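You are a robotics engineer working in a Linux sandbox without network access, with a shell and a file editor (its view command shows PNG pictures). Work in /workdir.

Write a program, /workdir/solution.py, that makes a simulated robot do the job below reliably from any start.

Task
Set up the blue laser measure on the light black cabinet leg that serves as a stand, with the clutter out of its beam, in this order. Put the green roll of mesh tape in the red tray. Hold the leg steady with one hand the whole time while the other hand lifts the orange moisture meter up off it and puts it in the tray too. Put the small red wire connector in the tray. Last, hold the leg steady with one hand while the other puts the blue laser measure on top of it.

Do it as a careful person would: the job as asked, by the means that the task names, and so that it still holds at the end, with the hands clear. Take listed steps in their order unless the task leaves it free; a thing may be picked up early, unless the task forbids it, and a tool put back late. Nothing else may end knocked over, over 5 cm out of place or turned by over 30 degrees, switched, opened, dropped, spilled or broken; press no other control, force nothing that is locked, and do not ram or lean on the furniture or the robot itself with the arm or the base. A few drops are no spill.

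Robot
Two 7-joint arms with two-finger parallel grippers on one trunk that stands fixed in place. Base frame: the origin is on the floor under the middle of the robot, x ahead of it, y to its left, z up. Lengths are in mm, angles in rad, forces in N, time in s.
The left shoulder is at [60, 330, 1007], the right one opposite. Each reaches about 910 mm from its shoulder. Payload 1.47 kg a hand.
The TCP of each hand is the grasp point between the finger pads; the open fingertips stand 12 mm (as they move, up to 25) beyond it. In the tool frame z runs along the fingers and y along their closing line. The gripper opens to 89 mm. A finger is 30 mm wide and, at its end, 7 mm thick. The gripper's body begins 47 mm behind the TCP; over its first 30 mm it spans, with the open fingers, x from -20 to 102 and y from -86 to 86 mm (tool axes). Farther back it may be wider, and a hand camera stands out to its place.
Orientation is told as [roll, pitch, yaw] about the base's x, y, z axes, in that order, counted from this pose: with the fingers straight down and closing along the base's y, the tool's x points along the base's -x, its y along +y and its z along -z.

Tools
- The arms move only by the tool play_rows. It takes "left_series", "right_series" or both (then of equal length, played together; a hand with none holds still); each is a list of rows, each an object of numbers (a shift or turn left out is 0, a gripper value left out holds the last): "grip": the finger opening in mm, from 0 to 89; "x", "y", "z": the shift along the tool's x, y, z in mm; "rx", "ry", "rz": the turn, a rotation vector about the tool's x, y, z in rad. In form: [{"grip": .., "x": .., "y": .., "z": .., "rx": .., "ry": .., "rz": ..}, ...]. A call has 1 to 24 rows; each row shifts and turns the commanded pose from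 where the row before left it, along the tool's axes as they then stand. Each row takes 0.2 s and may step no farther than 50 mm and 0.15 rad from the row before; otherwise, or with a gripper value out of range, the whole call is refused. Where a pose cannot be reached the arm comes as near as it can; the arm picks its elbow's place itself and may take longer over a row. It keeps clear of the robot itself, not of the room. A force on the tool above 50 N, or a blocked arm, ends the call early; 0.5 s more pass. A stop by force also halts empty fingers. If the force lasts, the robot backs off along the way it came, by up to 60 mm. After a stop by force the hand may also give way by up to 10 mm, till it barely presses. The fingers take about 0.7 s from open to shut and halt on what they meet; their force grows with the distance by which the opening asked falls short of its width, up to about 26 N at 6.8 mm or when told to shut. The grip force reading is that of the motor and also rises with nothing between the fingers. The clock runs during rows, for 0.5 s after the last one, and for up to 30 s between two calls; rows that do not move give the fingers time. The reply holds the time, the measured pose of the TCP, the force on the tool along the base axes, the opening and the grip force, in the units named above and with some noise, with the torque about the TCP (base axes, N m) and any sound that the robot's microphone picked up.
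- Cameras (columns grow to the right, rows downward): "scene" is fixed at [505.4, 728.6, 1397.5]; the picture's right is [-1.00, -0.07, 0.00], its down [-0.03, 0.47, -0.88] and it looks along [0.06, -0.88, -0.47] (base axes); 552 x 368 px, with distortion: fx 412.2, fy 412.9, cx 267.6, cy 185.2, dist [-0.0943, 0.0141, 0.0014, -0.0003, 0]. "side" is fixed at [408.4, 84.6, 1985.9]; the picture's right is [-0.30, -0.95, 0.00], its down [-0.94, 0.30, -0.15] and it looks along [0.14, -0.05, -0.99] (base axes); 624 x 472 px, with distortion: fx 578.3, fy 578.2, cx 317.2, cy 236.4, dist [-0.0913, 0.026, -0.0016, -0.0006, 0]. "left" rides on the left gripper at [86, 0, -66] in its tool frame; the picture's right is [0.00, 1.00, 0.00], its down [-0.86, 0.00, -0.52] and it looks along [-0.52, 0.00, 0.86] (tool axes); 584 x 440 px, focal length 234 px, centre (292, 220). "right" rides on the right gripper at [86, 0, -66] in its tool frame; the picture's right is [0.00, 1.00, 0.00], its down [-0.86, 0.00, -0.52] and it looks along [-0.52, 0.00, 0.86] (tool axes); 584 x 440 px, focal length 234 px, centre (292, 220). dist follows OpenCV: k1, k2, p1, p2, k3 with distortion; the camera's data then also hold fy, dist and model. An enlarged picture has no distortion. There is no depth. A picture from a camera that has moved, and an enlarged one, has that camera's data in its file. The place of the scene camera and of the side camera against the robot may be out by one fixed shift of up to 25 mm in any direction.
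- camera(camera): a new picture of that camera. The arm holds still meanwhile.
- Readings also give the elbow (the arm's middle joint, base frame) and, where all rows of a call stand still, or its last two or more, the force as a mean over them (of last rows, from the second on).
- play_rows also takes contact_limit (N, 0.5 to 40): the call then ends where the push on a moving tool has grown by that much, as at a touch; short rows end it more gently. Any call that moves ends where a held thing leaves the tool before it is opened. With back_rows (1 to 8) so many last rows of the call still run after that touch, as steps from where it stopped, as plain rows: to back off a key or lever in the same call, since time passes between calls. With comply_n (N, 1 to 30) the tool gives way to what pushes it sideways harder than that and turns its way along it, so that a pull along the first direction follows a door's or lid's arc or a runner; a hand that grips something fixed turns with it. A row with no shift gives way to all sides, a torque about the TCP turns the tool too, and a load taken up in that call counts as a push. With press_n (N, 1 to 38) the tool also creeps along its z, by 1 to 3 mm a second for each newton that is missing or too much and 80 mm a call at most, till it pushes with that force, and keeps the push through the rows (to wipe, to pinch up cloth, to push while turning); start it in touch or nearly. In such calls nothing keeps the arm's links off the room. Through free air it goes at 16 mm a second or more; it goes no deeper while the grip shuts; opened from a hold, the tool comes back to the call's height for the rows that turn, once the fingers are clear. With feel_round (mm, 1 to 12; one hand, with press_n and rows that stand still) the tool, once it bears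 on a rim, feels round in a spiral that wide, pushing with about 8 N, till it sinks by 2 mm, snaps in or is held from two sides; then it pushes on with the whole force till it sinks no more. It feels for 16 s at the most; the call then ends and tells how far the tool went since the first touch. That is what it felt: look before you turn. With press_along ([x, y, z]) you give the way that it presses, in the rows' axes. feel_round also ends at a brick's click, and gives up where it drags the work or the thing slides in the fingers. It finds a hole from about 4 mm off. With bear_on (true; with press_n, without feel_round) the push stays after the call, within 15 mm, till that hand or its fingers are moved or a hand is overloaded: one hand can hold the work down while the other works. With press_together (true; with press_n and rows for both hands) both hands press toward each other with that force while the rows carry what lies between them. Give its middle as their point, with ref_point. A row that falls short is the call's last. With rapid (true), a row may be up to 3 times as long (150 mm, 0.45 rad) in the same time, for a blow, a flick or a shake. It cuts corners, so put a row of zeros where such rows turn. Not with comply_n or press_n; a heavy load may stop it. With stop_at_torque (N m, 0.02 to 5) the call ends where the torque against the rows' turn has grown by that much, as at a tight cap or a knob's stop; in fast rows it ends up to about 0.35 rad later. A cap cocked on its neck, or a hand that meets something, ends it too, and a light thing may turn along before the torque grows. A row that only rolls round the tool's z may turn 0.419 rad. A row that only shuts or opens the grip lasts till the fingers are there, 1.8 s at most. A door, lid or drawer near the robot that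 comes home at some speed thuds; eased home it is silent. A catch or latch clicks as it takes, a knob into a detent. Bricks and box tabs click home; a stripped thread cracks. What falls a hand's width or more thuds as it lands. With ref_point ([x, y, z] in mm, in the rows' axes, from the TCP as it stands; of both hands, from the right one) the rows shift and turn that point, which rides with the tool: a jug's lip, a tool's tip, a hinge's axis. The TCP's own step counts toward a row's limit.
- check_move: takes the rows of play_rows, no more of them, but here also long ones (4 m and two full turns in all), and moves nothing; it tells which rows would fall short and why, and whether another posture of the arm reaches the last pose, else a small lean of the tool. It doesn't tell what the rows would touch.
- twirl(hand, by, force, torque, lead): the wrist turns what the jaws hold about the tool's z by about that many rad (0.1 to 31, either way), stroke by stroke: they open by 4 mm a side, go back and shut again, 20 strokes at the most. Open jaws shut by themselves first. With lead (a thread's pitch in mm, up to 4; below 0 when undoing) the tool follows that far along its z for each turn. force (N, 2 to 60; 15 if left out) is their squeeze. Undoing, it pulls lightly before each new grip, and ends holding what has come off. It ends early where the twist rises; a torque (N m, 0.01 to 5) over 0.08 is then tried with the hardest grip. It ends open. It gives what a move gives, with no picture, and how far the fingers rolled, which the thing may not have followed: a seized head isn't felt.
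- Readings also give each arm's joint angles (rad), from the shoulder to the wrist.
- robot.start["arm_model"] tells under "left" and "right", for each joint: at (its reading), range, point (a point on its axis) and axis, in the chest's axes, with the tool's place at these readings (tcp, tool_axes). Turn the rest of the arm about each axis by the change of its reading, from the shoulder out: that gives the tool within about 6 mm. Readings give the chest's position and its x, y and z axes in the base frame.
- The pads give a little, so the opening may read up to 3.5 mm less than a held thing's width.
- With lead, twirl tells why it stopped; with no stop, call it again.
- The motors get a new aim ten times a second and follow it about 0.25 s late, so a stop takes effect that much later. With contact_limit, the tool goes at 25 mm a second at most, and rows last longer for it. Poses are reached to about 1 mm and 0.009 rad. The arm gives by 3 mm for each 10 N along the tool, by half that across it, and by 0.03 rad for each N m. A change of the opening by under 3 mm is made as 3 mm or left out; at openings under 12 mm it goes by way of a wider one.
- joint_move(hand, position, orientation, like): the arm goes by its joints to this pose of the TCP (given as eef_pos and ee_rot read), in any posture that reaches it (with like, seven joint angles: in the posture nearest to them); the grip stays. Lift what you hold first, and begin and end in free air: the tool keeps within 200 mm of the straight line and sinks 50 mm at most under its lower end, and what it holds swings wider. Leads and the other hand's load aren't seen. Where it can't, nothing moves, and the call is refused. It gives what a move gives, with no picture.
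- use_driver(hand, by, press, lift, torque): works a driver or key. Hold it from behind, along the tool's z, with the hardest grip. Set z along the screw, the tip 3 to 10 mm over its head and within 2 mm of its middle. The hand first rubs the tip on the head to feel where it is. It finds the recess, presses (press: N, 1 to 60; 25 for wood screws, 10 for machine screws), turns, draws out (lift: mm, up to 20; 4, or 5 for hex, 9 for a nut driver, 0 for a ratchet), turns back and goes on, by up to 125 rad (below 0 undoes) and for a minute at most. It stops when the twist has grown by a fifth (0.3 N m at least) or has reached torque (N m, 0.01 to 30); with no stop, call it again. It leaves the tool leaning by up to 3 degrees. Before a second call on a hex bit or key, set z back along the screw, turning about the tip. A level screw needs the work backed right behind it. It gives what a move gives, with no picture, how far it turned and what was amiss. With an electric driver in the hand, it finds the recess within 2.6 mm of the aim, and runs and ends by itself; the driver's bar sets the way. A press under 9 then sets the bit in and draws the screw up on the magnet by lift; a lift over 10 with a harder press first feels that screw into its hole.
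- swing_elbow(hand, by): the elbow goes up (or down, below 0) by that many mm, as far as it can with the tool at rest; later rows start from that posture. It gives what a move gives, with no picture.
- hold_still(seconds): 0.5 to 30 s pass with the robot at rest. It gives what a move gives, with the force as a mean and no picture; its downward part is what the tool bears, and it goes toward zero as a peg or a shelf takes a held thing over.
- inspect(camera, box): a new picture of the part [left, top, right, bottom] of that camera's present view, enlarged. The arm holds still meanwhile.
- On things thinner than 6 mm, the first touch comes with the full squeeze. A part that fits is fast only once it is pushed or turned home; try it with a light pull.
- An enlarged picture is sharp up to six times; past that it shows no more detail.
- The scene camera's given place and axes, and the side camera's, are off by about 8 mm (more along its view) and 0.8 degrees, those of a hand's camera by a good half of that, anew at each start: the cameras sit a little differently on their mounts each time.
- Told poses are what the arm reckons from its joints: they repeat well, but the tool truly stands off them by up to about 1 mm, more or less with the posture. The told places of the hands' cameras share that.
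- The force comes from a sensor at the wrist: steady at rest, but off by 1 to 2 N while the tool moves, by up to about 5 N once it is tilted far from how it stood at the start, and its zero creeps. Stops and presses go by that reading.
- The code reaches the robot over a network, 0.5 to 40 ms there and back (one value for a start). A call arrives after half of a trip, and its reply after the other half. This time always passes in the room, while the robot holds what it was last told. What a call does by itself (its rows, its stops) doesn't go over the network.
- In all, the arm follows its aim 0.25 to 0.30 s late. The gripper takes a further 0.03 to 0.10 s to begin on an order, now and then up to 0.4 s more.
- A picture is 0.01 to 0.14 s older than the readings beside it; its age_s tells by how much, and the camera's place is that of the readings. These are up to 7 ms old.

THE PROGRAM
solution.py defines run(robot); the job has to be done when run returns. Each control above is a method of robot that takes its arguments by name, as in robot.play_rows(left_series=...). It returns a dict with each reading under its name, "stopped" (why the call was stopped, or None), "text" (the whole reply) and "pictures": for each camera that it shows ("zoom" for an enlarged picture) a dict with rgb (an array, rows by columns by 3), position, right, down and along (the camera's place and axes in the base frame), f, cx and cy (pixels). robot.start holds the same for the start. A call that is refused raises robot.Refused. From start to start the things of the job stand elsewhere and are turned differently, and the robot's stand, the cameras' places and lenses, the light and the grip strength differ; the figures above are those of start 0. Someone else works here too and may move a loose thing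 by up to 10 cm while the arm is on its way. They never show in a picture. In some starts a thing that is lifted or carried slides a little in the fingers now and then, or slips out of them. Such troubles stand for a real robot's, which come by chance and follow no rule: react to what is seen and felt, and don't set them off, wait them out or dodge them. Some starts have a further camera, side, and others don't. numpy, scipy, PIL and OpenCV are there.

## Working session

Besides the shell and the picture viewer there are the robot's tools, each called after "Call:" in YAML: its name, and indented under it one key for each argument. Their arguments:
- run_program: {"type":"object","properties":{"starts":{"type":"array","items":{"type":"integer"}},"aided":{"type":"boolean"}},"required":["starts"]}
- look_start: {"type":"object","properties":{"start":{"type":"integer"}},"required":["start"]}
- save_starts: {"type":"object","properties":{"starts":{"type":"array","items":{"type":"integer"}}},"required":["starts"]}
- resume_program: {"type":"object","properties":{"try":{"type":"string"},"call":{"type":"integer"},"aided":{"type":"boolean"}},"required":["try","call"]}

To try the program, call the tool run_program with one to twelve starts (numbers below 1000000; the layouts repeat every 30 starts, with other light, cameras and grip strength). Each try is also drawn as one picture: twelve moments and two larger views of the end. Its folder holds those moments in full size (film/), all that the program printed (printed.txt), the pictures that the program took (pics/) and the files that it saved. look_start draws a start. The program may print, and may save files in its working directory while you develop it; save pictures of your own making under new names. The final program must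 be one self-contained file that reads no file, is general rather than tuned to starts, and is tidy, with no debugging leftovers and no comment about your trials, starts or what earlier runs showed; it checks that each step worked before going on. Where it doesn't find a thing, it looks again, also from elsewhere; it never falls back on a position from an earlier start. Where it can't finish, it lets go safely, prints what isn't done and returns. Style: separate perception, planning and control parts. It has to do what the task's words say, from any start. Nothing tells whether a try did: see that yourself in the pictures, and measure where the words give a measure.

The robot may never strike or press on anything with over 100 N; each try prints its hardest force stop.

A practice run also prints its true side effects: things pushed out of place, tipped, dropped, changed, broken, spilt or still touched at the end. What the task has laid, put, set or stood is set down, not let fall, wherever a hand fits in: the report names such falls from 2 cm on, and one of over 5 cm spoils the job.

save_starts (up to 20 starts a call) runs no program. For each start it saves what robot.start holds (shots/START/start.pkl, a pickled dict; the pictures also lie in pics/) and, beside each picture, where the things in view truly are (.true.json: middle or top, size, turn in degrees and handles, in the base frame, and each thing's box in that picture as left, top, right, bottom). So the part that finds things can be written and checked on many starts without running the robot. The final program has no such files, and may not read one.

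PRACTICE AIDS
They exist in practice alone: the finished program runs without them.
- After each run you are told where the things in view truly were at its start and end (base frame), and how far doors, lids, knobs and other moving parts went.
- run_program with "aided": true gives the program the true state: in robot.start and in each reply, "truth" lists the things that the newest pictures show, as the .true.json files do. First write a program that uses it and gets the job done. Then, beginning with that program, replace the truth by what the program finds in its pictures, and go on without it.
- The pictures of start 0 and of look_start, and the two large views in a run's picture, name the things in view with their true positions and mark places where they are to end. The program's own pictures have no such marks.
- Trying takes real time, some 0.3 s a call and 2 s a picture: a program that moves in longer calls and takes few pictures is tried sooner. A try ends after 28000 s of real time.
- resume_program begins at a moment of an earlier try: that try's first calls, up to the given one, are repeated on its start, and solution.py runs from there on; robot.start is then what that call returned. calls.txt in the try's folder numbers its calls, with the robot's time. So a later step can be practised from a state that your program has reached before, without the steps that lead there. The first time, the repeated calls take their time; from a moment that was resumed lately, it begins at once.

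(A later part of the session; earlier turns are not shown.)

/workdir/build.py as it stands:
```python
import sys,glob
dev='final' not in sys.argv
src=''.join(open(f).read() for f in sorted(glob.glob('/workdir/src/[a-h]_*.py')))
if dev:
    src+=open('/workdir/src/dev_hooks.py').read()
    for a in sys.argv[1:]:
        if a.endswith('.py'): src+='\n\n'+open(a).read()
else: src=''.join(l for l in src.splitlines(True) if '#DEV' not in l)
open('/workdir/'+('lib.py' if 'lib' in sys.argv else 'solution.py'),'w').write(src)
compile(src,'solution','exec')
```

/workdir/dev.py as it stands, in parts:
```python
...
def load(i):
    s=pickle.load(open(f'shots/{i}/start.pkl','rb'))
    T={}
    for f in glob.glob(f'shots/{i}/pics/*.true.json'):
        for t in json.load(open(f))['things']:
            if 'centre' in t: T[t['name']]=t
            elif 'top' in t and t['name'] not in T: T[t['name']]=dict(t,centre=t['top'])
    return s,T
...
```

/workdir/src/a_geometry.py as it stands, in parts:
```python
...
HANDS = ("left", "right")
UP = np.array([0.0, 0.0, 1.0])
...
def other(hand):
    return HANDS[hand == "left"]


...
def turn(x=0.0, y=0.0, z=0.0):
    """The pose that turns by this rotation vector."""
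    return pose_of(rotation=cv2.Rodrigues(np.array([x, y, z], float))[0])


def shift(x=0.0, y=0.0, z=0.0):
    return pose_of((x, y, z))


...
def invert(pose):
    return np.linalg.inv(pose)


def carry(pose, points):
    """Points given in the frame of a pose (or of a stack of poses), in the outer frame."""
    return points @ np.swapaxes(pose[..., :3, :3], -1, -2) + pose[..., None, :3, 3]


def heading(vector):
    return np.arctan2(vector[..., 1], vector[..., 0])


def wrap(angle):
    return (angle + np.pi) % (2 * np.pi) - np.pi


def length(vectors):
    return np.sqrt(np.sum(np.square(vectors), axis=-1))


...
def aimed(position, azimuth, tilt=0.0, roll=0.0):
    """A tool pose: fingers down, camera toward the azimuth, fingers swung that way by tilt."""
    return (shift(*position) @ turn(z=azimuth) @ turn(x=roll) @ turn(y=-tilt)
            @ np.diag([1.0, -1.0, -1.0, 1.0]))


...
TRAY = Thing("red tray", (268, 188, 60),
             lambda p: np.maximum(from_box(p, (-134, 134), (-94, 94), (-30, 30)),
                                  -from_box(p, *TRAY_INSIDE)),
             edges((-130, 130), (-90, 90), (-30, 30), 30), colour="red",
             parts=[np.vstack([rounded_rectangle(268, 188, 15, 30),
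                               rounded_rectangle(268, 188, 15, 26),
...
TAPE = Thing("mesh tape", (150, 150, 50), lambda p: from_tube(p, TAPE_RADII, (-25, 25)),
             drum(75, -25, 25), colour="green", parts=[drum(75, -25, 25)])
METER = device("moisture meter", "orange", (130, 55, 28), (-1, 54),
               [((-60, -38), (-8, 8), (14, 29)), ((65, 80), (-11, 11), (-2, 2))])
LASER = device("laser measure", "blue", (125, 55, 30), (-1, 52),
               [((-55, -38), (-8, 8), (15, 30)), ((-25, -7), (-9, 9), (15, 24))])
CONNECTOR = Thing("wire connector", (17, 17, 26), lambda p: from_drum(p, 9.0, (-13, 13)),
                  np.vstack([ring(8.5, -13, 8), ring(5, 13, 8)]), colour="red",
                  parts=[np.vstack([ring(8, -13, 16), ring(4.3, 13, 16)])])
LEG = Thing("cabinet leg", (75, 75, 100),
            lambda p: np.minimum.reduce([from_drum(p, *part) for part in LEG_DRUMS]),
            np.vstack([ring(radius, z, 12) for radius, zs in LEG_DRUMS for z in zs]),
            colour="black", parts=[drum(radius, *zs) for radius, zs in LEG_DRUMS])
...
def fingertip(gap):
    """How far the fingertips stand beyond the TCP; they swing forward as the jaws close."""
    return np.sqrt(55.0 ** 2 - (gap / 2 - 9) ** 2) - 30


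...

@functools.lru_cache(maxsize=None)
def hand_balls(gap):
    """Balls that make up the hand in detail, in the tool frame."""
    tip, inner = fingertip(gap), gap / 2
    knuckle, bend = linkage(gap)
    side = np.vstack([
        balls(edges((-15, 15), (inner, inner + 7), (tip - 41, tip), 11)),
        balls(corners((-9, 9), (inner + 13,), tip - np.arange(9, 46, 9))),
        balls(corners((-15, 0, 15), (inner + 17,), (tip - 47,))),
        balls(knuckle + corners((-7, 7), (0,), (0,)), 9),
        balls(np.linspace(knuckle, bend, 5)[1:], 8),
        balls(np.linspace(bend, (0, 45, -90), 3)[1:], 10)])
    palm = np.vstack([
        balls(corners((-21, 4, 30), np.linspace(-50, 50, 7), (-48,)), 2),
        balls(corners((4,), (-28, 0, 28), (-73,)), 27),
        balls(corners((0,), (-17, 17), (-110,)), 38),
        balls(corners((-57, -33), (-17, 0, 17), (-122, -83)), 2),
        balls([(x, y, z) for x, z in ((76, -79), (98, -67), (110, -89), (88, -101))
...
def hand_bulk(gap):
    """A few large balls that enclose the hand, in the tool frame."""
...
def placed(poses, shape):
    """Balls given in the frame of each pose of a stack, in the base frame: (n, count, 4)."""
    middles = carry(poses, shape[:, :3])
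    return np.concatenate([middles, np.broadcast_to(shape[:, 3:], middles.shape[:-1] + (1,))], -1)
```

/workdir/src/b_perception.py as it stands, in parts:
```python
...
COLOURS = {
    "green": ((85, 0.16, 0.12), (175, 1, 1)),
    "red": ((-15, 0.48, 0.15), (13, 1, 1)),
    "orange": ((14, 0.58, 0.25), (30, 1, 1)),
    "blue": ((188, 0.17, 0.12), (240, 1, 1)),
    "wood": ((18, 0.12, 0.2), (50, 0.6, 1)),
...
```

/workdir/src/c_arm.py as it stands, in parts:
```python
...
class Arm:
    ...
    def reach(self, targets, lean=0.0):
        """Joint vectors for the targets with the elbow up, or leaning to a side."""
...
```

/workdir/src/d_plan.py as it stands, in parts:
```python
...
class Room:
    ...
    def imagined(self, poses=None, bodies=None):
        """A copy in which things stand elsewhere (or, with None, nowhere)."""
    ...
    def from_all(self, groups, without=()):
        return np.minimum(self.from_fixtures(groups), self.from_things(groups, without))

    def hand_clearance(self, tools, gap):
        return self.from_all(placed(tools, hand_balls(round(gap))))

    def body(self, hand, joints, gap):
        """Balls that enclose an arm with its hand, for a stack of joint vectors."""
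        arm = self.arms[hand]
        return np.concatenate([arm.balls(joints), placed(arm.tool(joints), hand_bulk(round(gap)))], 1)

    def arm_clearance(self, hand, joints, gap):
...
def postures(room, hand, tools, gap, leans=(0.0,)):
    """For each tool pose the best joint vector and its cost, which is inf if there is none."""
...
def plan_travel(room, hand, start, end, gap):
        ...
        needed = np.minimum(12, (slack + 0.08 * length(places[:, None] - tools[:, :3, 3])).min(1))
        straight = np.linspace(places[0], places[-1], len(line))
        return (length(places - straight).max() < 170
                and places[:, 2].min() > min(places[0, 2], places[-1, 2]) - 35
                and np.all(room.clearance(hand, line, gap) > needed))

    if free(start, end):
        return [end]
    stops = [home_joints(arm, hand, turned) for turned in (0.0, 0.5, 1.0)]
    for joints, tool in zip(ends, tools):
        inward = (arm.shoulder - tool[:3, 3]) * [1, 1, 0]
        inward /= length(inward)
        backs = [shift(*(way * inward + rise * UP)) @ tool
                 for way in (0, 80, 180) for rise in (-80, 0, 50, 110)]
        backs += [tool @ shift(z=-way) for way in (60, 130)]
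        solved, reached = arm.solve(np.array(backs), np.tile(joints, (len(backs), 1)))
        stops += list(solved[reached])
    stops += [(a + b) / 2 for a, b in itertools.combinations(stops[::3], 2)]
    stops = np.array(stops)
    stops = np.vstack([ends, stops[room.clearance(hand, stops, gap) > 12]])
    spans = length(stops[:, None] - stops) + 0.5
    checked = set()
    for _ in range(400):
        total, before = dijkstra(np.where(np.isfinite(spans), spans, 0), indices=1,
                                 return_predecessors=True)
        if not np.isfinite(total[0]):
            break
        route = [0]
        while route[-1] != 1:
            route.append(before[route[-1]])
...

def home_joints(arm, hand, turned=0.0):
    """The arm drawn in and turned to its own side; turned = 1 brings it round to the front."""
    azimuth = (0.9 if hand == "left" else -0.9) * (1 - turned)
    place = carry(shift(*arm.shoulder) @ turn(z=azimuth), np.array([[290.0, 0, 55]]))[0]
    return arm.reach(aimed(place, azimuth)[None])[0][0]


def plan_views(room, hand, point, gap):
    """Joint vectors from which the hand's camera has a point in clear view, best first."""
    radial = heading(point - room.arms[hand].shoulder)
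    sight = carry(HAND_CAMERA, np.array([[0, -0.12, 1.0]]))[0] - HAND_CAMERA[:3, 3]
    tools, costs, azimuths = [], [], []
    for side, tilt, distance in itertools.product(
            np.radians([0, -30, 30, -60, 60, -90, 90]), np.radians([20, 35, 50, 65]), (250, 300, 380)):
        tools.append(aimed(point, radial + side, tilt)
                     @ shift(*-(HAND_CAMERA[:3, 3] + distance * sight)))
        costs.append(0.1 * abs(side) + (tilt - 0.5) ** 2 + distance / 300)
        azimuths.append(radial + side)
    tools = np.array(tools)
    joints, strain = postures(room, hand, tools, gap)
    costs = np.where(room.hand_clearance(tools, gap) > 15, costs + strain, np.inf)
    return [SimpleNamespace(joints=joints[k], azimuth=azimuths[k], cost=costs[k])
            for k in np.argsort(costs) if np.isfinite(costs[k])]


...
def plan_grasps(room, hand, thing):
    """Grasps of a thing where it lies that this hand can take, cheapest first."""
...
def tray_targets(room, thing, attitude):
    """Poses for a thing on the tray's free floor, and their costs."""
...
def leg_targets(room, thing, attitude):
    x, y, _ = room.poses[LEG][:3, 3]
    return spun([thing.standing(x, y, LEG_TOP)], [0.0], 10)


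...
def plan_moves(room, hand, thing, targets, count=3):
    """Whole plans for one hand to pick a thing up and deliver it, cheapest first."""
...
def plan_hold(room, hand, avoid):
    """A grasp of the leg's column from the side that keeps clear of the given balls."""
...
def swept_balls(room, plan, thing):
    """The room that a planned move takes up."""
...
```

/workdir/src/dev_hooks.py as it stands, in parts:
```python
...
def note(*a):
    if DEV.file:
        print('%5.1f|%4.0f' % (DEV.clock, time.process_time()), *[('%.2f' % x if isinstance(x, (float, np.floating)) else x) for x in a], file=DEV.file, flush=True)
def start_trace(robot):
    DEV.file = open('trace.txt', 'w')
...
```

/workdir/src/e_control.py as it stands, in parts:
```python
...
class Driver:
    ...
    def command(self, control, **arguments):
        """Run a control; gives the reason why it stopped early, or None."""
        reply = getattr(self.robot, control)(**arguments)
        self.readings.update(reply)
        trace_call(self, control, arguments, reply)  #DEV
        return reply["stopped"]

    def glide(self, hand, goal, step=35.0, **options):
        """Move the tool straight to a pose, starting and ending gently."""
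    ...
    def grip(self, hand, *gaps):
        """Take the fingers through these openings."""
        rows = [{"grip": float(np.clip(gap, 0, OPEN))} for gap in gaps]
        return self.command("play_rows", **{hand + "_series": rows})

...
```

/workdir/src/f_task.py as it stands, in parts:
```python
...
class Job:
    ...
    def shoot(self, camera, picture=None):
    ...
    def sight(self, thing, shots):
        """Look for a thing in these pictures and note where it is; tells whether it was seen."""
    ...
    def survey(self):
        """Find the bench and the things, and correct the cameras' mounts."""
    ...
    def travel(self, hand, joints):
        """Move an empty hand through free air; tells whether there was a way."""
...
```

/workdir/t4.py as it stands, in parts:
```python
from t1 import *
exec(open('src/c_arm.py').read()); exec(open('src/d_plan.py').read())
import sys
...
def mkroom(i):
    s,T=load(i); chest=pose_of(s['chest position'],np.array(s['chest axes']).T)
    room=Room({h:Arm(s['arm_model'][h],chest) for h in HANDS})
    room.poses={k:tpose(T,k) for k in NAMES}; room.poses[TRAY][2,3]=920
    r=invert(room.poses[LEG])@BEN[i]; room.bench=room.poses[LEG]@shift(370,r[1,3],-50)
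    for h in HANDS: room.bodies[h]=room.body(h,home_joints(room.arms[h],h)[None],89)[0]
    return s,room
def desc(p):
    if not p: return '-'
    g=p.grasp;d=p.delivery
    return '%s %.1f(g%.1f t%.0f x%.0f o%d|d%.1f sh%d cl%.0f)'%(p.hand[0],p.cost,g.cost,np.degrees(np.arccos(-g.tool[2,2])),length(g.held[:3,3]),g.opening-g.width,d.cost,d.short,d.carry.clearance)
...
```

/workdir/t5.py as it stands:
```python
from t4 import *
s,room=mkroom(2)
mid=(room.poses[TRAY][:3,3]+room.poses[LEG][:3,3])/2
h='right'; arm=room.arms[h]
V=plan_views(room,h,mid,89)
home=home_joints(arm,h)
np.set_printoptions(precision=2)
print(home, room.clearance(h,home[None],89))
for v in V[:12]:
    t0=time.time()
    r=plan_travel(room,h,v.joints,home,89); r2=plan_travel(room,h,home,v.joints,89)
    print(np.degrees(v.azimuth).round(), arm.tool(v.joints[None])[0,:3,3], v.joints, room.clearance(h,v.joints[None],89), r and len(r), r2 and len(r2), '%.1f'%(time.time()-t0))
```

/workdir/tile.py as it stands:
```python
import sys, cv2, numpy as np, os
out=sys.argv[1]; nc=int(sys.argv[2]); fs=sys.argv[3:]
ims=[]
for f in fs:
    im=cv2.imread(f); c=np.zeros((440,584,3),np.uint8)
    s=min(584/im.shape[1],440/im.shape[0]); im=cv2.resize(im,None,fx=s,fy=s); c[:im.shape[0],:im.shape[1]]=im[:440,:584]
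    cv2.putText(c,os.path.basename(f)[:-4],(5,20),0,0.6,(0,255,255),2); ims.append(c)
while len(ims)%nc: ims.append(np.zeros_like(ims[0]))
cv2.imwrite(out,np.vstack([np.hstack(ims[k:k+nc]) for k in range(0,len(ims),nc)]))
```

```bash
cd /workdir && export OMP_NUM_THREADS=1 && python - <<'EOF'
import re
p='src/d_plan.py'; s=open(p).read()
old=s[s.index("    def hand_clearance(self, tools, gap):"):s.index("    def body(self")]
new='''    def hand_clearance(self, tools, gap):
        least = self.from_all(placed(tools, hand_bulk(round(gap))))
        close = least < 16
        if close.any():
            least[close] = self.from_all(placed(tools[close], hand_balls(round(gap))))
        return least

'''
s=s.replace(old,new)
old=s[s.index("    stops = [home_joints(arm, hand, turned)"):s.index("    for joints, tool in zip(ends, tools):")]
s=s.replace(old,"    stops = list(transit_joints(arm))\n")
s=s.replace("    stops += [(a + b) / 2 for a, b in itertools.combinations(stops[::3], 2)]\n","")
s=s.replace("    spans = length(stops[:, None] - stops) + 0.5\n","    spans = length((stops[:, None] - stops) * [1, 1, 0.7, 0.7, 0.4, 0.5, 0.2]) ** 1.3 + 0.4\n")
old=s[s.index("def home_joints("):s.index("def plan_views(")]
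new='''@functools.lru_cache(maxsize=None)
def transit_joints(arm):
    """Compact postures all round the shoulder, which serve as stops on a way."""
    tools = [shift(*arm.shoulder) @ turn(z=azimuth) @ aimed((radius, 0, height), 0, tilt)
             for azimuth in np.arange(-1.5, 1.6, 0.3)
             for radius, height, tilt in ((230, 50, 0), (300, 25, 0.15), (400, 50, 0.6), (520, 65, 0.95))]
    joints, reached = arm.reach(np.array(tools))
    return joints[reached]


def home_joints(arm, hand):
    """The arm drawn in and turned to its own side."""
    tool = shift(*arm.shoulder) @ turn(z=0.9 if hand == "left" else -0.9) @ aimed((260, 0, 50), 0)
    return arm.reach(tool[None])[0][0]


'''
s=s.replace(old,new)
open(p,'w').write(s)
EOF
python t5.py
```

```text
[-0.9  -0.76 -0.    2.42 -0.    1.49 -0.  ] [21.]
34.0 [ 472.4   -52.92 1073.85] [ 0.59 -0.35 -0.    2.34 -0.    0.54 -0.  ] [21.] 2 2 0.3
4.0 [ 498.9   -11.2  1089.56] [ 0.78 -0.01 -0.08  1.8  -0.23  1.08  0.72] [21.] 2 2 0.5
4.0 [ 459.05  -13.92 1073.85] [ 0.9  -0.23 -0.09  2.16 -0.59  0.82  1.06] [21.] 2 2 0.1
34.0 [ 464.63  -58.14 1123.33] [ 0.59 -0.4  -0.    2.24 -0.    0.69 -0.  ] [21.] 3 3 0.4
-26.0 [ 502.85    8.96 1089.56] [ 0.9   0.17 -0.13  1.55 -0.32  1.32  1.29] [21.] 2 2 0.5
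-26.0 [ 466.98   26.53 1073.85] [ 1.16  0.09 -0.22  1.76 -0.62  1.25  1.59] [21.] 2 2 0.2
4.0 [ 502.65  -10.95 1139.77] [ 0.79  0.01 -0.08  1.63 -0.22  1.22  0.68] [21.] 2 2 0.5
4.0 [ 449.71  -14.56 1123.33] [ 0.94 -0.27 -0.1   2.06 -0.55  0.96  1.01] [21.] 2 2 0.1
-56.0 [ 516.36   24.45 1089.56] [ 0.9   0.44 -0.15  1.14 -0.28  1.63  1.74] [21.] 2 2 1.0
-56.0 [ 494.08   57.6  1073.85] [ 1.12  0.55 -0.25  1.08 -0.45  1.7   1.86] [21.] 2 2 0.5
4.0 [ 424.61  -16.27 1048.33] [ 0.88 -0.35  0.01  2.41 -1.05  0.7   1.54] [21.] 2 2 0.1
64.0 [ 488.28 -111.02 1048.33] [ 0.3  -0.35 -0.01  2.41  1.05  0.7  -1.54] [21.] 1 1 0.0
```

```bash
cd /workdir && python build.py
```

```text
(no output)
```

Call:
run_program:
  starts: [2]
  aided: true

```text
start 2: the program ran to its end; ended at 95 s after 51 calls; force stops 0; side effects: leg is still touched; picture: runs/008_start2/film.png
truly, at the start (base frame, mm): mesh tape middle [659.0, -287.0, 915.0], turned 67.0 degrees; punch list tray top [450.0, -97.0, 894.0], turned -45.0 degrees; cabinet leg middle [627.0, 80.0, 940.0], turned -135.0 degrees; moisture meter middle [622.0, 75.0, 1004.0], turned -135.0 degrees; wire connector middle [713.0, 37.0, 903.0], turned -157.0 degrees; laser measure middle [695.0, 231.0, 905.0], turned -87.0 degrees; moisture meter power switch middle [663.0, 116.0, 1025.0], turned to -0.0 degrees (shut 0.0, open 50.0); punch list tray middle [450.0, -97.0, 920.0], turned -45.0 degrees
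truly, at the end (base frame, mm): mesh tape middle [415.0, -72.0, 919.0], turned 57.0 degrees; punch list tray top [450.0, -97.0, 894.0], turned -45.0 degrees; cabinet leg middle [628.0, 80.0, 940.0], turned -135.0 degrees; moisture meter middle [623.0, 75.0, 1004.0], turned -135.0 degrees; wire connector middle [713.0, 37.0, 903.0], turned -157.0 degrees; laser measure middle [695.0, 231.0, 905.0], turned -87.0 degrees; moisture meter power switch middle [663.0, 116.0, 1025.0], turned to -0.0 degrees (shut 0.0, open 50.0); punch list tray middle [450.0, -97.0, 920.0], turned -45.0 degrees; laser measure measure key middle [694.0, 248.0, 924.0], slid to -0.0 (shut 0.0, open 4.0); laser measure power switch middle [692.0, 280.0, 927.0], turned to 0.0 degrees (shut 0.0, open 50.0); green cord middle [811.0, -112.0, 894.0]
truly, parts that move: moisture meter power switch turns from 0 (shut) to 50 (open) degrees: -0 at the start, -0 to -0 on the way, -0 at the end; laser measure measure key slides from 0 (shut) to 4 (open) mm: -0 at the start, -0 to -0 on the way, -0 at the end; laser measure power switch turns from 0 (shut) to 50 (open) degrees: 0 at the start, 0 to 0 on the way, 0 at the end
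Not done: the moisture meter is not where it was
```

```bash
cd /workdir && sed -n '18,200p' runs/008_start2/trace.txt | cut -c1-230; cd runs/008_start2; ls s*.jpg | tail -9 | xargs python ../../tile.py ../../v/a.jpg 3
```

```text
 26.0|   4 sight mesh tape ['l7', 'l8', 'r9', 'r10'] [ 658.4 -287.4  915. ] -0 up 1 sup 0.73 view 0.54 moved 0.02
 26.0|   5 sight laser measure ['l7', 'l8', 'r9', 'r10'] [694.5 230.8 905. ] -87 up 1 sup 0.45 view 0.69 moved 0.27
 26.0|   5 sight wire connector ['l7', 'l8', 'r9', 'r10'] [712.   36.3 903. ] 0 up 1 sup 0.97 view 1.00 moved -
 26.0|   9 PLAN r 2.0(g0.6 t0 x53 o28|d1.5 sh0 cl2) False
 33.8|   9   > r play_ 1 [ 221.5 -534.  1056.6] F [0. 0. 0.] g 72.00   right joints allow a turn about the tool's z of: [4.538, -4.712]
 35.7|   9   > r joint 0 [ 505.7 -331.6 1123.3] F [0.1 0.  0. ] g 72.00  dq 0.02  
 37.9|   9   > r joint 0 [ 684.5 -333.8 1013.8] F [ 0.1  0.  -0.1] g 72.00  dq 0.02  
 37.9|   9 sight mesh tape ['r11'] [ 658.9 -287.1  915. ] -0 up 1 sup 0.75 view 0.90 moved 0.54
 40.2|   9   > r play_ 6 [ 685.2 -332.5  967.9] F [-0.2 -0.1  0.1] g 72.00   right joints allow a turn about the tool's z of: [3.84, -2.618]
 40.2|   9 sight mesh tape ['r12'] [ 659.3 -287.   915. ] -0 up 1 sup 0.68 view 0.88 moved 0.46
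 42.6|   9   > r play_ 6 [ 685.7 -332.4  923.9] F [0.  0.1 0. ] g 72.00   right joints allow a turn about the tool's z of: [3.84, -2.793]
 45.1|   9   > r play_ 7 [ 685.4 -331.9  924.2] F [-1.   0.1  3.4] g 41.20   right joints allow a turn about the tool's z of: [3.84, -2.793]
 45.1|   9 gripped mesh tape 41.20 44.00
 46.0|   9   > r play_ 2 [ 685.6 -332.4  935.6] F [-0.3  0.3 -2.2] g 41.20   right joints allow a turn about the tool's z of: [3.84, -2.793]
 46.0|   9 in hand mesh tape 0.48 0.47 18 [-3.4  2.5 -1.8] 3.26
 48.8|   9   > r play_ 6 [ 647.2 -339.6 1003.2] F [ 0.1  0.3 -1.7] g 41.20   right joints allow a turn about the tool's z of: [3.84, -2.618]
 51.3|   9   > r play_ 10 [ 452.7 -247.7 1000. ] F [ 0.1  0.1 -1.8] g 40.70   right joints allow a turn about the tool's z of: [3.491, -2.793]
 53.2|   9   > r play_ 7 [ 437.  -118.8  997.9] F [ 0.4  0.1 -2.3] g 40.70   right joints allow a turn about the tool's z of: [3.142, -3.142]
 53.2|   9 in hand mesh tape 0.64 0.52 6 [ 2.3 -0.6 -7.3] 4.07
 54.6|   9   > r play_ 4 [ 432.5 -119.6  998.2] F [ 0.1  0.1 -1.8] g 40.70   right joints allow a turn about the tool's z of: [2.967, -3.142]
 57.6|   9   > r play_ 12 [ 431.5 -119.3  942.2] F [-0.1 -0.2 -1.8] g 40.70   right joints allow a turn about the tool's z of: [2.967, -3.142]
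 58.9|   9   > r play_ 8 [ 432.2 -119.2  939.9] F [ 0.  -0.1 -1.6] g 40.70  stopped in row 4 (right hand): the force on the tool changed by as much as was asked; the commanded pose now lies on the row's line, as far along as the t
 58.9|   9 set down stopped in row 4 (right hand): the force on the tool changed by as much as was asked; the commanded pose now lies on the row's line, as far along as the tool got [0.1 0.  4.5]
 60.6|   9   > r play_ 6 [ 432.3 -118.7  939.9] F [0.1 0.  0.2] g 63.20   right joints allow a turn about the tool's z of: [2.967, -3.142]
 62.8|   9   > r play_ 8 [ 429.8 -122.5 1010.4] F [ 0.  -0.1  0.2] g 63.20   right joints allow a turn about the tool's z of: [3.142, -3.142]
 62.8|   9 sight mesh tape ['r15'] [413.3 -68.8 915. ] -0 up 1 sup 0.49 view 0.90 moved 4.23
 64.5|  10   > r joint 0 [ 272.9 -211.1  929.6] F [ 0.  -0.1  0. ] g 63.20  dq 0.00  
 66.5|  10   > r joint 0 [ 221.4 -533.5 1056.7] F [ 0.  -0.1 -0.2] g 63.20  dq 0.03  
 67.4|  10   > r play_ 1 [ 221.5 -533.5 1056.8] F [ 0.2 -0.1  0.3] g 88.80   right joints allow a turn about the tool's z of: [4.538, -4.712]
 67.4|  18 PLAN r 4.0(g1.7 t24 x58 o28|d2.0 sh0 cl2) hold 1.9 spare 9 slope 17
 77.5|  18   > l play_ 1 [ 220.9  534.2 1057. ] F [0.  0.2 0.1] g 78.00   left joints allow a turn about the tool's z of: [4.712, -4.538]
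 80.6|  18   > l joint 0 [ 488.7  179.6 1065.6] F [ 0.  -0.8 -0.2] g 78.00  dq 0.05  
 82.2|  18   > l joint 0 [564.5 154.1 955.4] F [-0.4 -0.7  0. ] g 78.00  dq 0.01  
 82.2|  18 sight cabinet leg ['l16'] [627.   79.7 940. ] 0 up 1 sup 0.71 view 0.77 moved 0.18
 84.5|  18   > l play_ 6 [591.7 121.2 942.9] F [-0.3 -0.8 -0.1] g 78.00   left joints allow a turn about the tool's z of: [3.316, -5.76]
 84.5|  18 sight cabinet leg ['l17'] [627.1  79.6 940. ] -0 up 1 sup 0.71 view 0.72 moved 0.16
 86.9|  18   > l play_ 6 [620.1  89.5 929.1] F [-0.3 -0.7 -0.5] g 78.00   left joints allow a turn about the tool's z of: [3.316, -5.76]
 89.0|  18   > l play_ 7 [620.   89.6 929. ] F [-0.2 -0.8 -0.2] g 37.50   left joints allow a turn about the tool's z of: [3.316, -5.76]
 89.0|  18 holding 37.50
 89.9|  18   > r play_ 1 [ 221.6 -533.4 1056.8] F [-0.1  0.   0.1] g 82.80   right joints allow a turn about the tool's z of: [4.538, -4.712]
 92.9|  18   > r joint 0 [ 389.9 -103.5 1057.6] F [0.2 0.  0.3] g 82.80  dq 0.01  
 95.1|  18   > r joint 0 [ 524.5  -22.9 1025.3] F [ 0.  -0.1  0. ] g 82.80  dq 0.02  
 95.1|  19 sight moisture meter ['r18'] none
```

View /workdir/v/a.jpg

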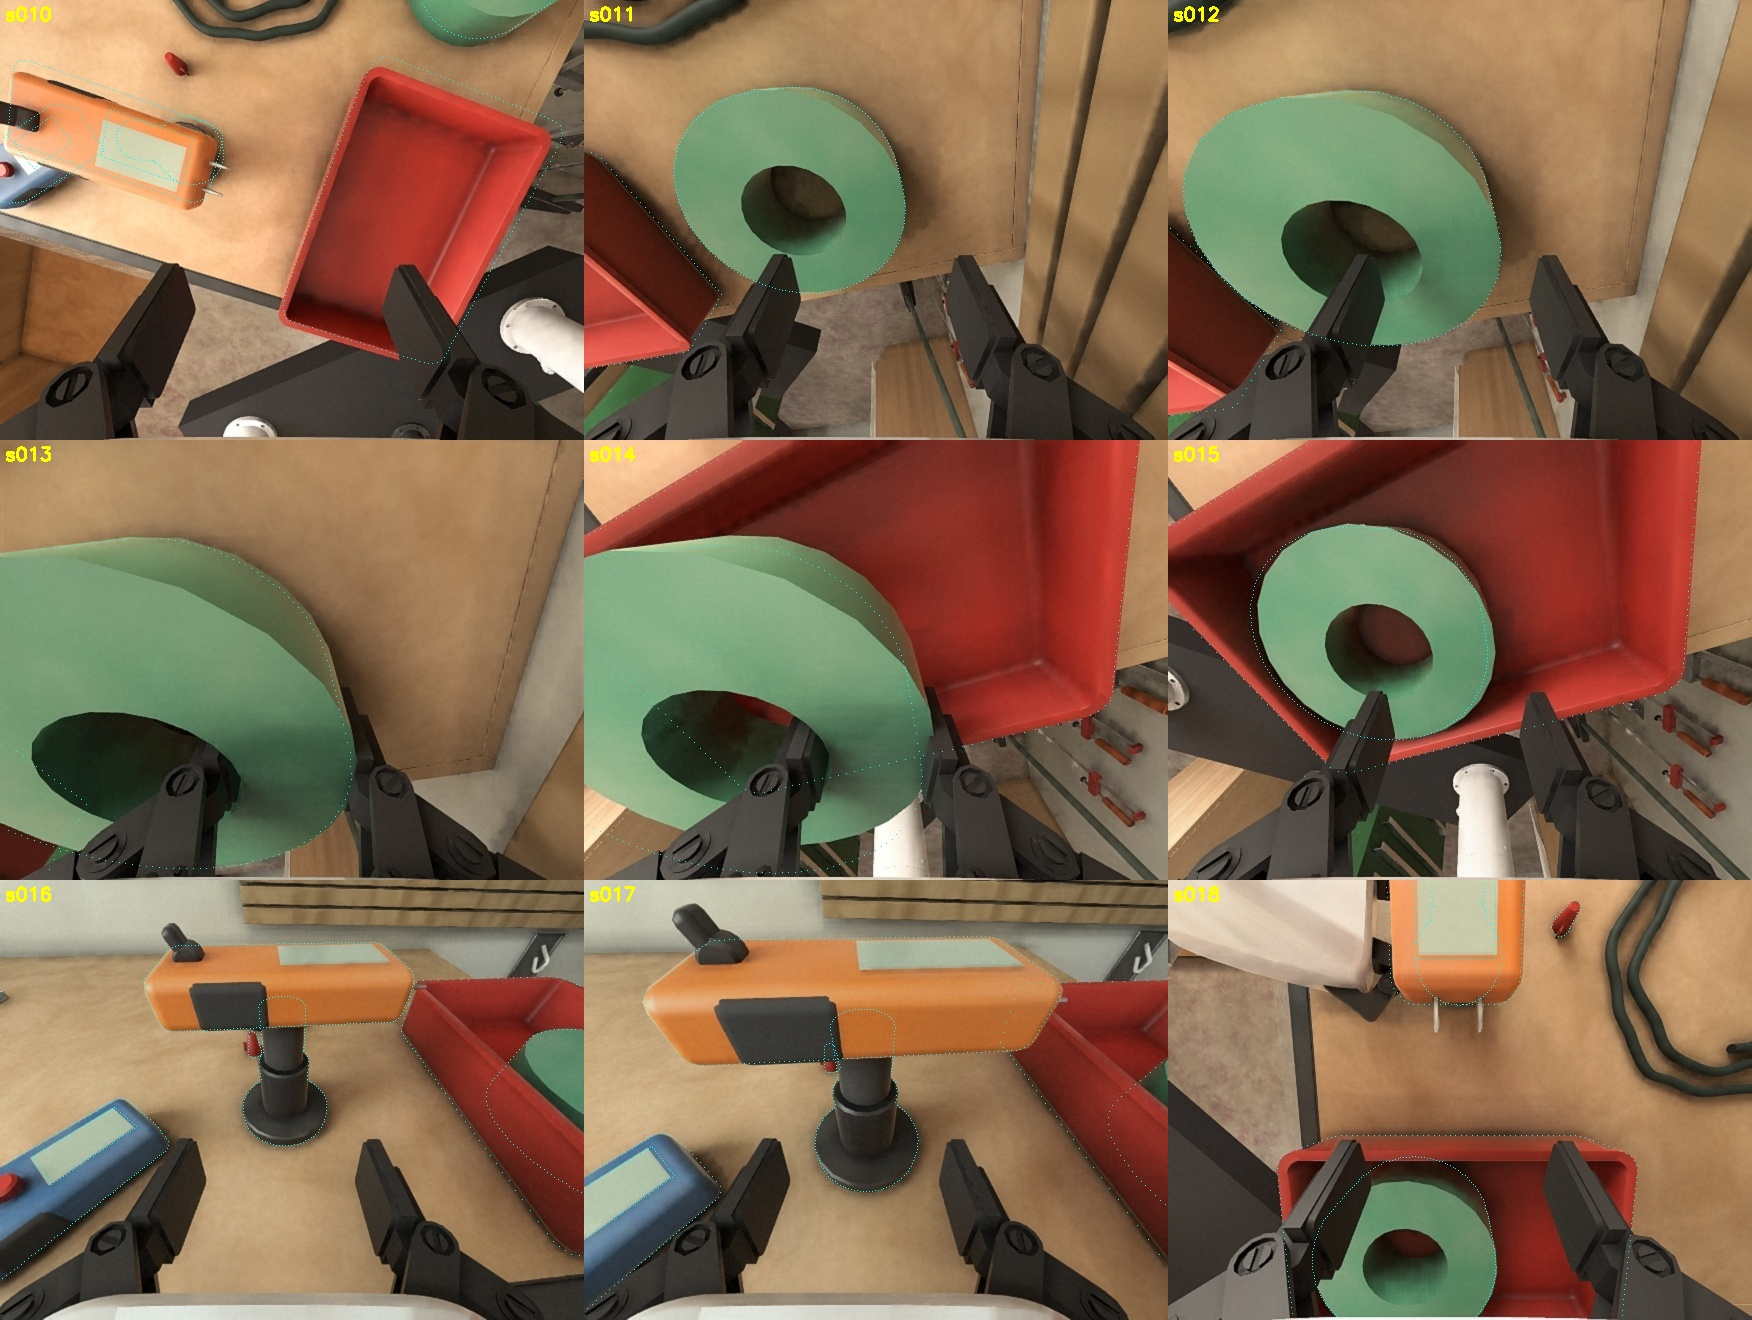

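```bash
cd /workdir && df -h . | tail -1; ls runs/008_start2/pics | head -20; python - <<'EOF'
exec(open('src/a_geometry.py').read()); exec(open('src/b_perception.py').read())
import glob,json
fs=sorted(glob.glob('runs/008_start2/pics/*.png')); print(fs)
print(json.load(open(fs[-1][:-4]+'.json')))
out=[]
for f in [fs[k] for k in (6,7,8,12,13,15)]:
    im=cv2.imread(f); hsv=cv2.cvtColor(cv2.GaussianBlur(im[:,:,::-1].astype('f4')/255,(0,0),.6),cv2.COLOR_RGB2HSV); hsv[...,0]=(hsv[...,0]+60)%360-60
    o=im.copy()
    for c,col in dict(green=(0,255,0),blue=(255,0,0),orange=(0,200,255),red=(255,0,255)).items():
        m=cv2.inRange(hsv,*[np.array(e,'f4') for e in COLOURS[c]])>0
        o[m]=0.5*o[m]+0.5*np.array(col)
    out.append(o)
cv2.imwrite('v/a.jpg',np.vstack([np.hstack(out[:3]),np.hstack(out[3:])]))
EOF
```

```text
/dev/vda        252G  1.8G   80G   3% /
000_left.json
000_left.png
000_right.json
000_right.png
000_scene.json
000_scene.png
000_side.json
000_side.png
004_scene.json
004_scene.png
005_side.json
005_side.png
007_left.json
007_left.png
009_left.json
009_left.png
014_right.json
014_right.png
017_right.json
017_right.png
['runs/008_start2/pics/000_left.png', 'runs/008_start2/pics/000_right.png', 'runs/008_start2/pics/000_scene.png', 'runs/008_start2/pics/000_side.png', 'runs/008_start2/pics/004_scene.png', 'runs/008_start2/pics/005_side.png', 'runs/008_start2/pics/007_left.png', 'runs/008_start2/pics/009_left.png', 'runs/008_start2/pics/014_right.png', 'runs/008_start2/pics/017_right.png', 'runs/008_start2/pics/025_right.png', 'runs/008_start2/pics/028_right.png', 'runs/008_start2/pics/033_right.png', 'runs/008_start2/pics/038_right.png', 'runs/008_start2/pics/046_right.png', 'runs/008_start2/pics/054_left.png', 'runs/008_start2/pics/057_left.png', 'runs/008_start2/pics/065_right.png']
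{'position': [561.3, 14.6, 1120.1], 'right': [0.7052, -0.709, 0.0027], 'down': [-0.7036, -0.6993, 0.127], 'along': [-0.0882, -0.0915, -0.9919], 'f': 234.3, 'cx': 292.0, 'cy': 220.0, 'age_s': 0.044}
```

View /workdir/v/a.jpg

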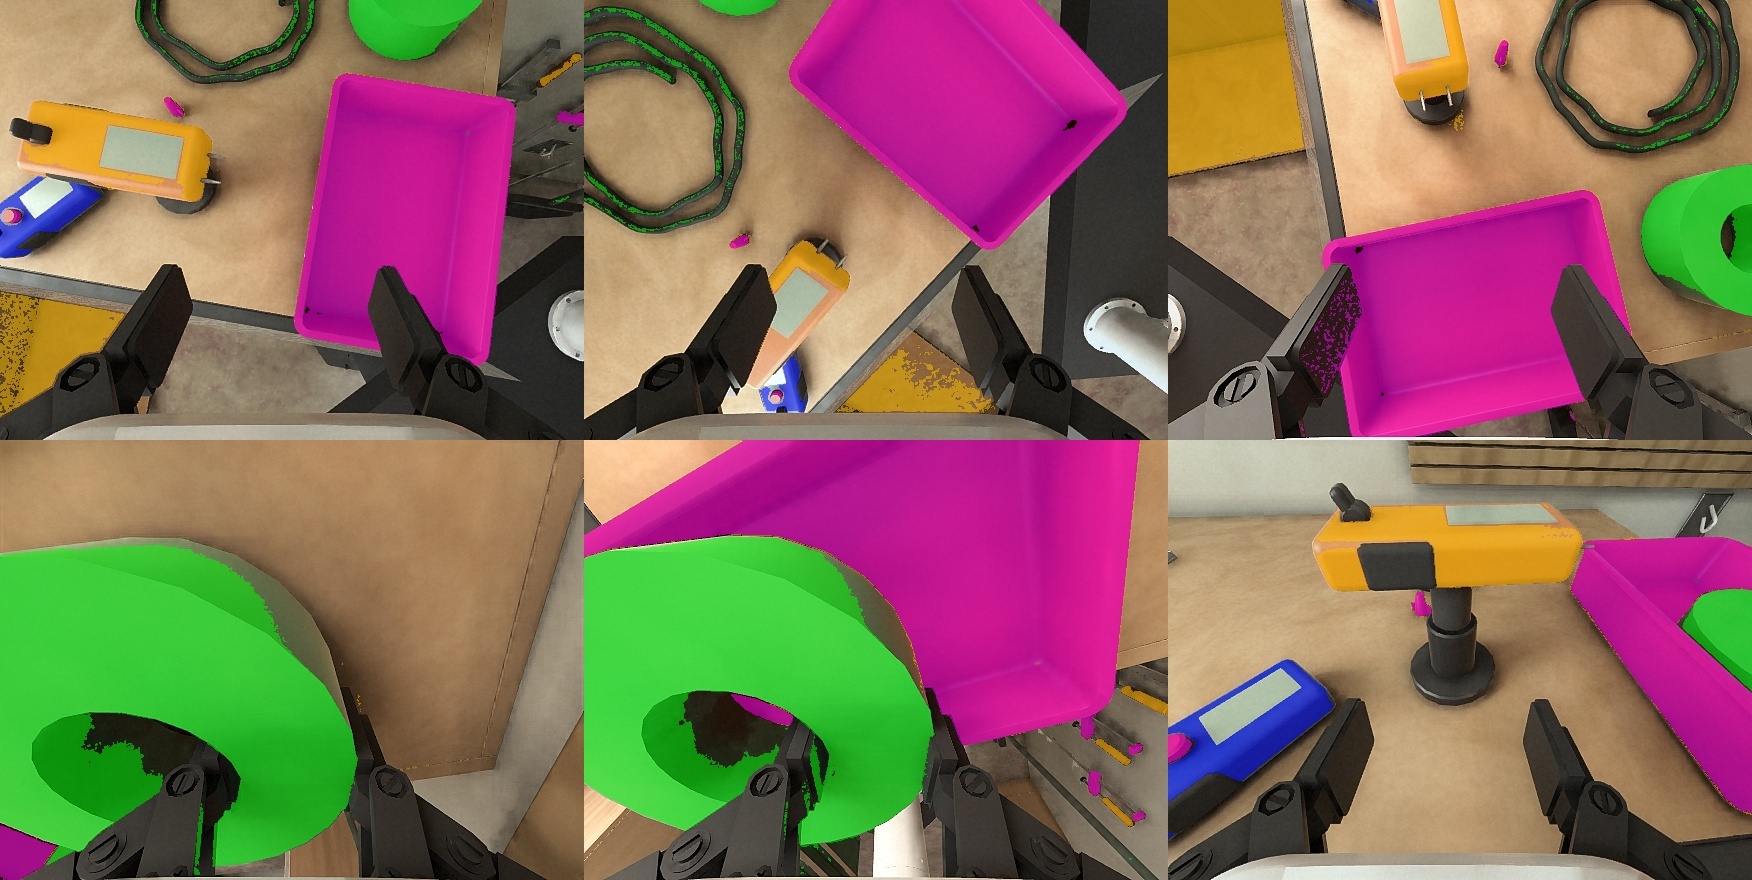

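```bash
cd /workdir && export OMP_NUM_THREADS=1 && cat > t6.py <<'EOF'
from t4 import *
for i in (map(int,sys.argv[1:]) if sys.argv[1:] else range(30)):
    s,room=mkroom(i); t0=time.time(); line=f'{i:2d}'
    B=invert(room.bench); sh={h:room.arms[h].shoulder for h in HANDS}
    line+=' shL %s shR %s'%tuple(carry(B,sh[h][None])[0,:2] for h in HANDS)
    for k in (LEG,LASER,CONNECTOR):
        p=room.poses[k]; line+=' %s %s %d/%d'%(k.name[:3],(B@p)[:2,3],*[length((p[:3,3]-sh[h])[:2]) for h in HANDS])
    p=room.poses[LASER]; line+=' yaw %d'%np.degrees(wrap(heading(p[:,0])-heading(p[:3,3]-sh['left'])))
    tray=room.poses[TRAY]
    r2=room.imagined({TAPE:tray@shift(47,0,-1),METER:tray@shift(-88,0,-12)@turn(z=np.pi/2)})
    P=[p for h in HANDS for p in plan_moves(r2,h,CONNECTOR,tray_targets(r2,CONNECTOR,I),1)]; p=min(P,key=lambda p:p.cost,default=None)
    line+='\n     CON '+desc(p)+' %.0fs'%(time.time()-t0); t0=time.time()
    r2=r2.imagined({CONNECTOR:None})
    for h in HANDS:
        G=plan_grasps(r2,h,LASER); best=None; PP=plan_moves(r2,h,LASER,leg_targets(r2,LASER,I),2) if G else []
        for p in PP:
            H=plan_hold(r2.imagined(bodies={h:np.zeros((0,4))}),other(h),swept_balls(r2,p,LASER))
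            if H and (best is None or p.cost+H.cost<best[0]): best=(p.cost+H.cost,p,H)
        line+=' | %s G%d P%d '%(h[0],len(G),len(PP))+(desc(best[1])+' H%.1f sp%.0f'%(best[2].cost,best[2].spare) if best else '-')
    print(line,'%.0fs'%(time.time()-t0),flush=True)
EOF
(python t6.py $(seq 0 14) > v/o1.txt &  python t6.py $(seq 15 29) > v/o2.txt; wait); cat v/o1.txt v/o2.txt
```

```text
 0 shL [ -96. -426.] shR [371.  41.] cab [-370.  213.] 695/760 las [-491.  134.] 684/866 wir [-278.  157.] 610/659 yaw 0
     CON l 2.6(g0.6 t0 x19 o28|d1.8 sh0 cl2) 16s | l G76 P2 - | r G0 P0 - 2s
 1 shL [-146. -423.] shR [321.  43.] cab [-370.  133.] 600/696 las [-757.  179.] 858/1086 wir [-304.  173.] 616/637 yaw 120
     CON l 2.2(g0.6 t0 x19 o28|d1.4 sh0 cl4) 16s | l G0 P0 - | r G0 P0 - 0s
 2 shL [-146. -426.] shR [321.  41.] cab [-370.  152.] 619/699 las [-525.   93.] 642/847 wir [-400.  243.] 715/749 yaw -78
     CON l 3.0(g0.7 t15 x22 o28|d2.3 sh5 cl3) 6s | l G134 P2 - | r G2 P0 - 2s
 3 shL [ -96. -372.] shR [371.  95.] cab [-370.  149.] 588/742 las [-643.  178.] 776/1017 wir [-267.  138.] 538/639 yaw -73
     CON l 2.6(g0.6 t0 x19 o28|d2.0 sh0 cl2) 17s | l G0 P0 - | r G0 P0 - 0s
 4 shL [-196. -468.] shR [271.  -1.] cab [-370.  218.] 707/677 las [-647.  313.] 901/970 wir [-476.  273.] 792/795 yaw -116
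     CON l 4.0(g0.9 t30 x24 o28|d3.1 sh10 cl4) 3s | l G0 P0 - | r G0 P0 - 0s
 5 shL [ -95. -423.] shR [371.  44.] cab [-370.  206.] 686/758 las [-485.  125.] 672/860 wir [-168.  321.] 747/605 yaw 6
     CON l 4.6(g0.7 t15 x22 o28|d3.6 sh0 cl4) 35s | l G84 P2 - | r G10 P2 - 3s
 6 shL [-146. -423.] shR [321.  44.] cab [-370.  142.] 608/697 las [-623.  122.] 724/947 wir [-292.  266.] 704/652 yaw 1
     CON r 3.0(g0.7 t0 x19 o28|d2.0 sh0 cl2) 13s | l G72 P2 - | r G0 P0 - 2s
 7 shL [-146. -426.] shR [321.  41.] cab [-370.  204.] 668/709 las [-736.  208.] 866/1070 wir [-263.  149.] 587/593 yaw -73
     CON l 1.9(g0.6 t0 x19 o28|d1.2 sh0 cl4) 16s | l G0 P0 - | r G0 P0 - 0s
 8 shL [ -95. -426.] shR [371.  41.] cab [-370.  132.] 621/746 las [-592.  258.] 844/987 wir [-375.  246.] 726/773 yaw -147
     CON l 4.0(g0.7 t15 x22 o28|d3.2 sh0 cl4) 5s | l G22 P2 - | r G0 P0 - 1s
 9 shL [-146. -419.] shR [321.  48.] cab [-370.  148.] 609/698 las [-680.  200.] 817/1012 wir [-239.  211.] 636/583 yaw -154
     CON l 3.2(g0.7 t0 x19 o28|d2.0 sh0 cl2) 6s | l G52 P2 l 1.1(g0.7 t34 x23 o28|d0.5 sh0 cl16) H2.6 sp3 | r G0 P0 - 1s
10 shL [ -95. -472.] shR [371.  -6.] cab [-370.  143.] 673/755 las [-615.  195.] 845/1006 wir [-266.  220.] 713/676 yaw -115
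     CON r 2.8(g0.7 t0 x19 o28|d1.8 sh0 cl2) 10s | l G0 P0 - | r G0 P0 - 0s
11 shL [-146. -424.] shR [321.  43.] cab [-370.  215.] 676/711 las [-625.  188.] 777/957 wir [-403.  101.] 584/726 yaw -136
     CON l 2.1(g0.6 t0 x19 o28|d1.4 sh0 cl4) 13s | l G56 P2 - | r G0 P0 - 1s
12 shL [ -96. -377.] shR [371.  90.] cab [-370.  196.] 635/748 las [-509.  169.] 684/883 wir [-413.  119.] 588/784 yaw -179
     CON l 1.9(g0.6 t0 x19 o28|d1.3 sh0 cl4) 9s | l G82 P2 - | r G0 P0 - 1s
13 shL [-196. -469.] shR [270.  -2.] cab [-370.  148.] 640/657 las [-534.  163.] 716/821 wir [-306.   55.] 535/579 yaw 139
     CON l 2.6(g0.6 t0 x19 o28|d2.0 sh0 cl2) 14s | l G79 P2 - | r G0 P0 - 1s
14 shL [-145. -481.] shR [322. -14.] cab [-370.  147.] 666/710 las [-503.   55.] 644/827 wir [-270.  191.] 683/625 yaw -36
     CON r 3.0(g0.6 t0 x19 o28|d2.1 sh0 cl4) 8s | l G94 P2 - | r G0 P0 - 1s
15 shL [-146. -468.] shR [321.  -1.] cab [-370.  152.] 659/707 las [-604.  150.] 769/937 wir [-467.  191.] 733/810 yaw 136
     CON l 4.6(g0.7 t15 x22 o28|d3.9 sh10 cl2) 4s | l G60 P2 - | r G0 P0 - 1s
16 shL [ -96. -374.] shR [371.  93.] cab [-370.  196.] 632/748 las [-579.  378.] 893/991 wir [-377.   79.] 533/748 yaw 66
     CON l 2.3(g0.7 t0 x19 o28|d1.6 sh0 cl4) 12s | l G0 P0 - | r G0 P0 - 0s
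17 shL [-195. -471.] shR [271.  -5.] cab [-370.  130.] 626/655 las [-550.  224.] 781/852 wir [-254.   79.] 553/531 yaw 174
     CON r 2.2(g0.6 t0 x19 o28|d1.6 sh0 cl4) 14s | l G66 P2 - | r G0 P0 - 1s
18 shL [-200. -221.] shR [ 460. -221.] cab [-370.  143.] 401/906 las [-569.  301.] 639/1153 wir [-239.  163.] 385/797 yaw 29
     CON l 3.5(g0.9 t0 x19 o20|d2.0 sh0 cl2) 2s | l G94 P2 - | r G0 P0 - 1s
19 shL [-146. -425.] shR [321.  42.] cab [-370.  145.] 611/698 las [-716.   80.] 761/1037 wir [-415.  227.] 704/758 yaw 157
     CON l 2.7(g0.7 t15 x22 o28|d2.0 sh5 cl4) 5s | l G68 P2 - | r G0 P0 - 2s
20 shL [-246. -526.] shR [221. -59.] cab [-370.  132.] 669/621 las [-760.  182.] 874/1009 wir [-316.  247.] 776/617 yaw 86
     CON r 2.6(g0.6 t0 x19 o28|d1.8 sh0 cl4) 8s | l G0 P0 - | r G0 P0 - 0s
21 shL [-195. -471.] shR [271.  -4.] cab [-370.  125.] 621/654 las [-461.   63.] 596/734 wir [-263.  146.] 621/554 yaw 155
     CON l 1.9(g0.6 t0 x19 o28|d1.3 sh0 cl4) 14s | l G105 P2 - | r G0 P0 - 1s
22 shL [ -46. -427.] shR [420.  40.] cab [-370.  212.] 715/808 las [-560.   98.] 734/982 wir [-487.  253.] 810/931 yaw -47
     CON l 4.5(g0.9 t30 x24 o28|d3.6 sh10 cl3) 1s | l G64 P2 - | r G0 P0 - 1s
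23 shL [   5. -375.] shR [471.  92.] cab [-370.  195.] 682/847 las [-526.  133.] 735/998 wir [-249.  217.] 643/731 yaw 137
     CON l 3.0(g0.7 t0 x19 o28|d1.9 sh0 cl2) 5s | l G71 P2 - | r G0 P0 - 1s
24 shL [-196. -475.] shR [271.  -9.] cab [-370.  220.] 717/680 las [-625.  290.] 877/943 wir [-447.  238.] 756/759 yaw 67
     CON l 4.9(g1.2 t15 x22 o28|d3.4 sh5 cl2) 2s | l G0 P0 - | r G0 P0 - 0s
25 shL [-600. -472.] shR [  60. -472.] cab [-370.  224.] 733/818 las [-560.  356.] 829/1034 wir [-475.   92.] 577/777 yaw -98
     CON - 2s | l G0 P0 - | r G0 P0 - 0s
26 shL [ -96. -468.] shR [371.  -1.] cab [-370.  221.] 741/773 las [-608.  237.] 871/1007 wir [-464.  230.] 789/866 yaw -22
     CON l 4.9(g0.9 t30 x24 o28|d4.0 sh10 cl2) 1s | l G24 P2 - | r G0 P0 - 1s
27 shL [-146. -424.] shR [321.  42.] cab [-370.  224.] 686/714 las [-713.   79.] 758/1034 wir [-410.  127.] 610/735 yaw -118
     CON l 2.4(g0.6 t0 x19 o28|d1.8 sh0 cl2) 11s | l G53 P2 - | r G0 P0 - 2s
28 shL [-250. -169.] shR [ 410. -169.] cab [-370.  143.] 334/840 las [-611.  272.] 569/1112 wir [-248.  186.] 354/747 yaw 123
     CON l 2.8(g0.7 t0 x19 o28|d1.8 sh0 cl2) 6s | l G140 P2 - | r G0 P0 - 1s
29 shL [ -96. -378.] shR [370.  89.] cab [-370.  147.] 591/742 las [-541.  183.] 715/916 wir [-460.  156.] 645/832 yaw -58
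     CON l 2.2(g0.6 t0 x19 o28|d1.5 sh0 cl3) 7s | l G70 P2 - | r G0 P0 - 1s
```

```bash
cd /workdir && export OMP_NUM_THREADS=1 && cat > x_drag.py <<'EOF'
def run(robot):
    start_trace(robot)
    job = Job(robot); job.survey(); room = job.room; d = job.driver
    hand = 'left'; arm = room.arms[hand]; thing = LASER
    gap = 0
    def truth():
        job.sight(thing, [job.shoot(hand)])
    d.grip(hand, gap)
    for force in (4, 9):
        pose = room.poses[thing]
        point = carry(pose, np.array([[18., 0, 15]]))[0]
        radial = heading(point - arm.shoulder)
        opts = []
        for tilt in np.radians([35, 45, 52, 58, 64, 68]):
            for side in np.radians([0, -10, 10]):
                tool = aimed(point, radial + side, tilt) @ shift(15, 0, -fingertip(gap) + 1)
                up = shift(z=25) @ tool
                q, c = postures(room, hand, np.array([tool, up]), gap)
                if np.isfinite(c).all(): opts.append((c.sum() + tilt + abs(side), tilt, tool, q[1]))
        _, tilt, tool, q = min(opts, key=lambda o: o[0]); note('tilt', np.degrees(tilt))
        note('travel', job.travel(hand, q)); truth()
        d.glide(hand, shift(z=8) @ tool, step=5, contact_limit=3)
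        d.glide(hand, shift(z=-8) @ tool, step=1.5, contact_limit=force)
        d.command('hold_still', seconds=0.5)
        note('touch', (d.tool(hand) - tool)[:3, 3])
        way = -np.array([np.cos(radial), np.sin(radial), 0])
        for k in range(2):
            t = d.tool(hand); R = t[:3, :3]; st = (way * 4) @ R
            d.command('play_rows', left_series=[dict(x=st[0], y=st[1], z=st[2])] * 6, press_n=force, press_along=(-UP @ R).tolist())
            truth()
        d.glide(hand, shift(z=30) @ d.tool(hand), step=8); truth()
EOF
python build.py x_drag.py
```

```text
(no output)
```

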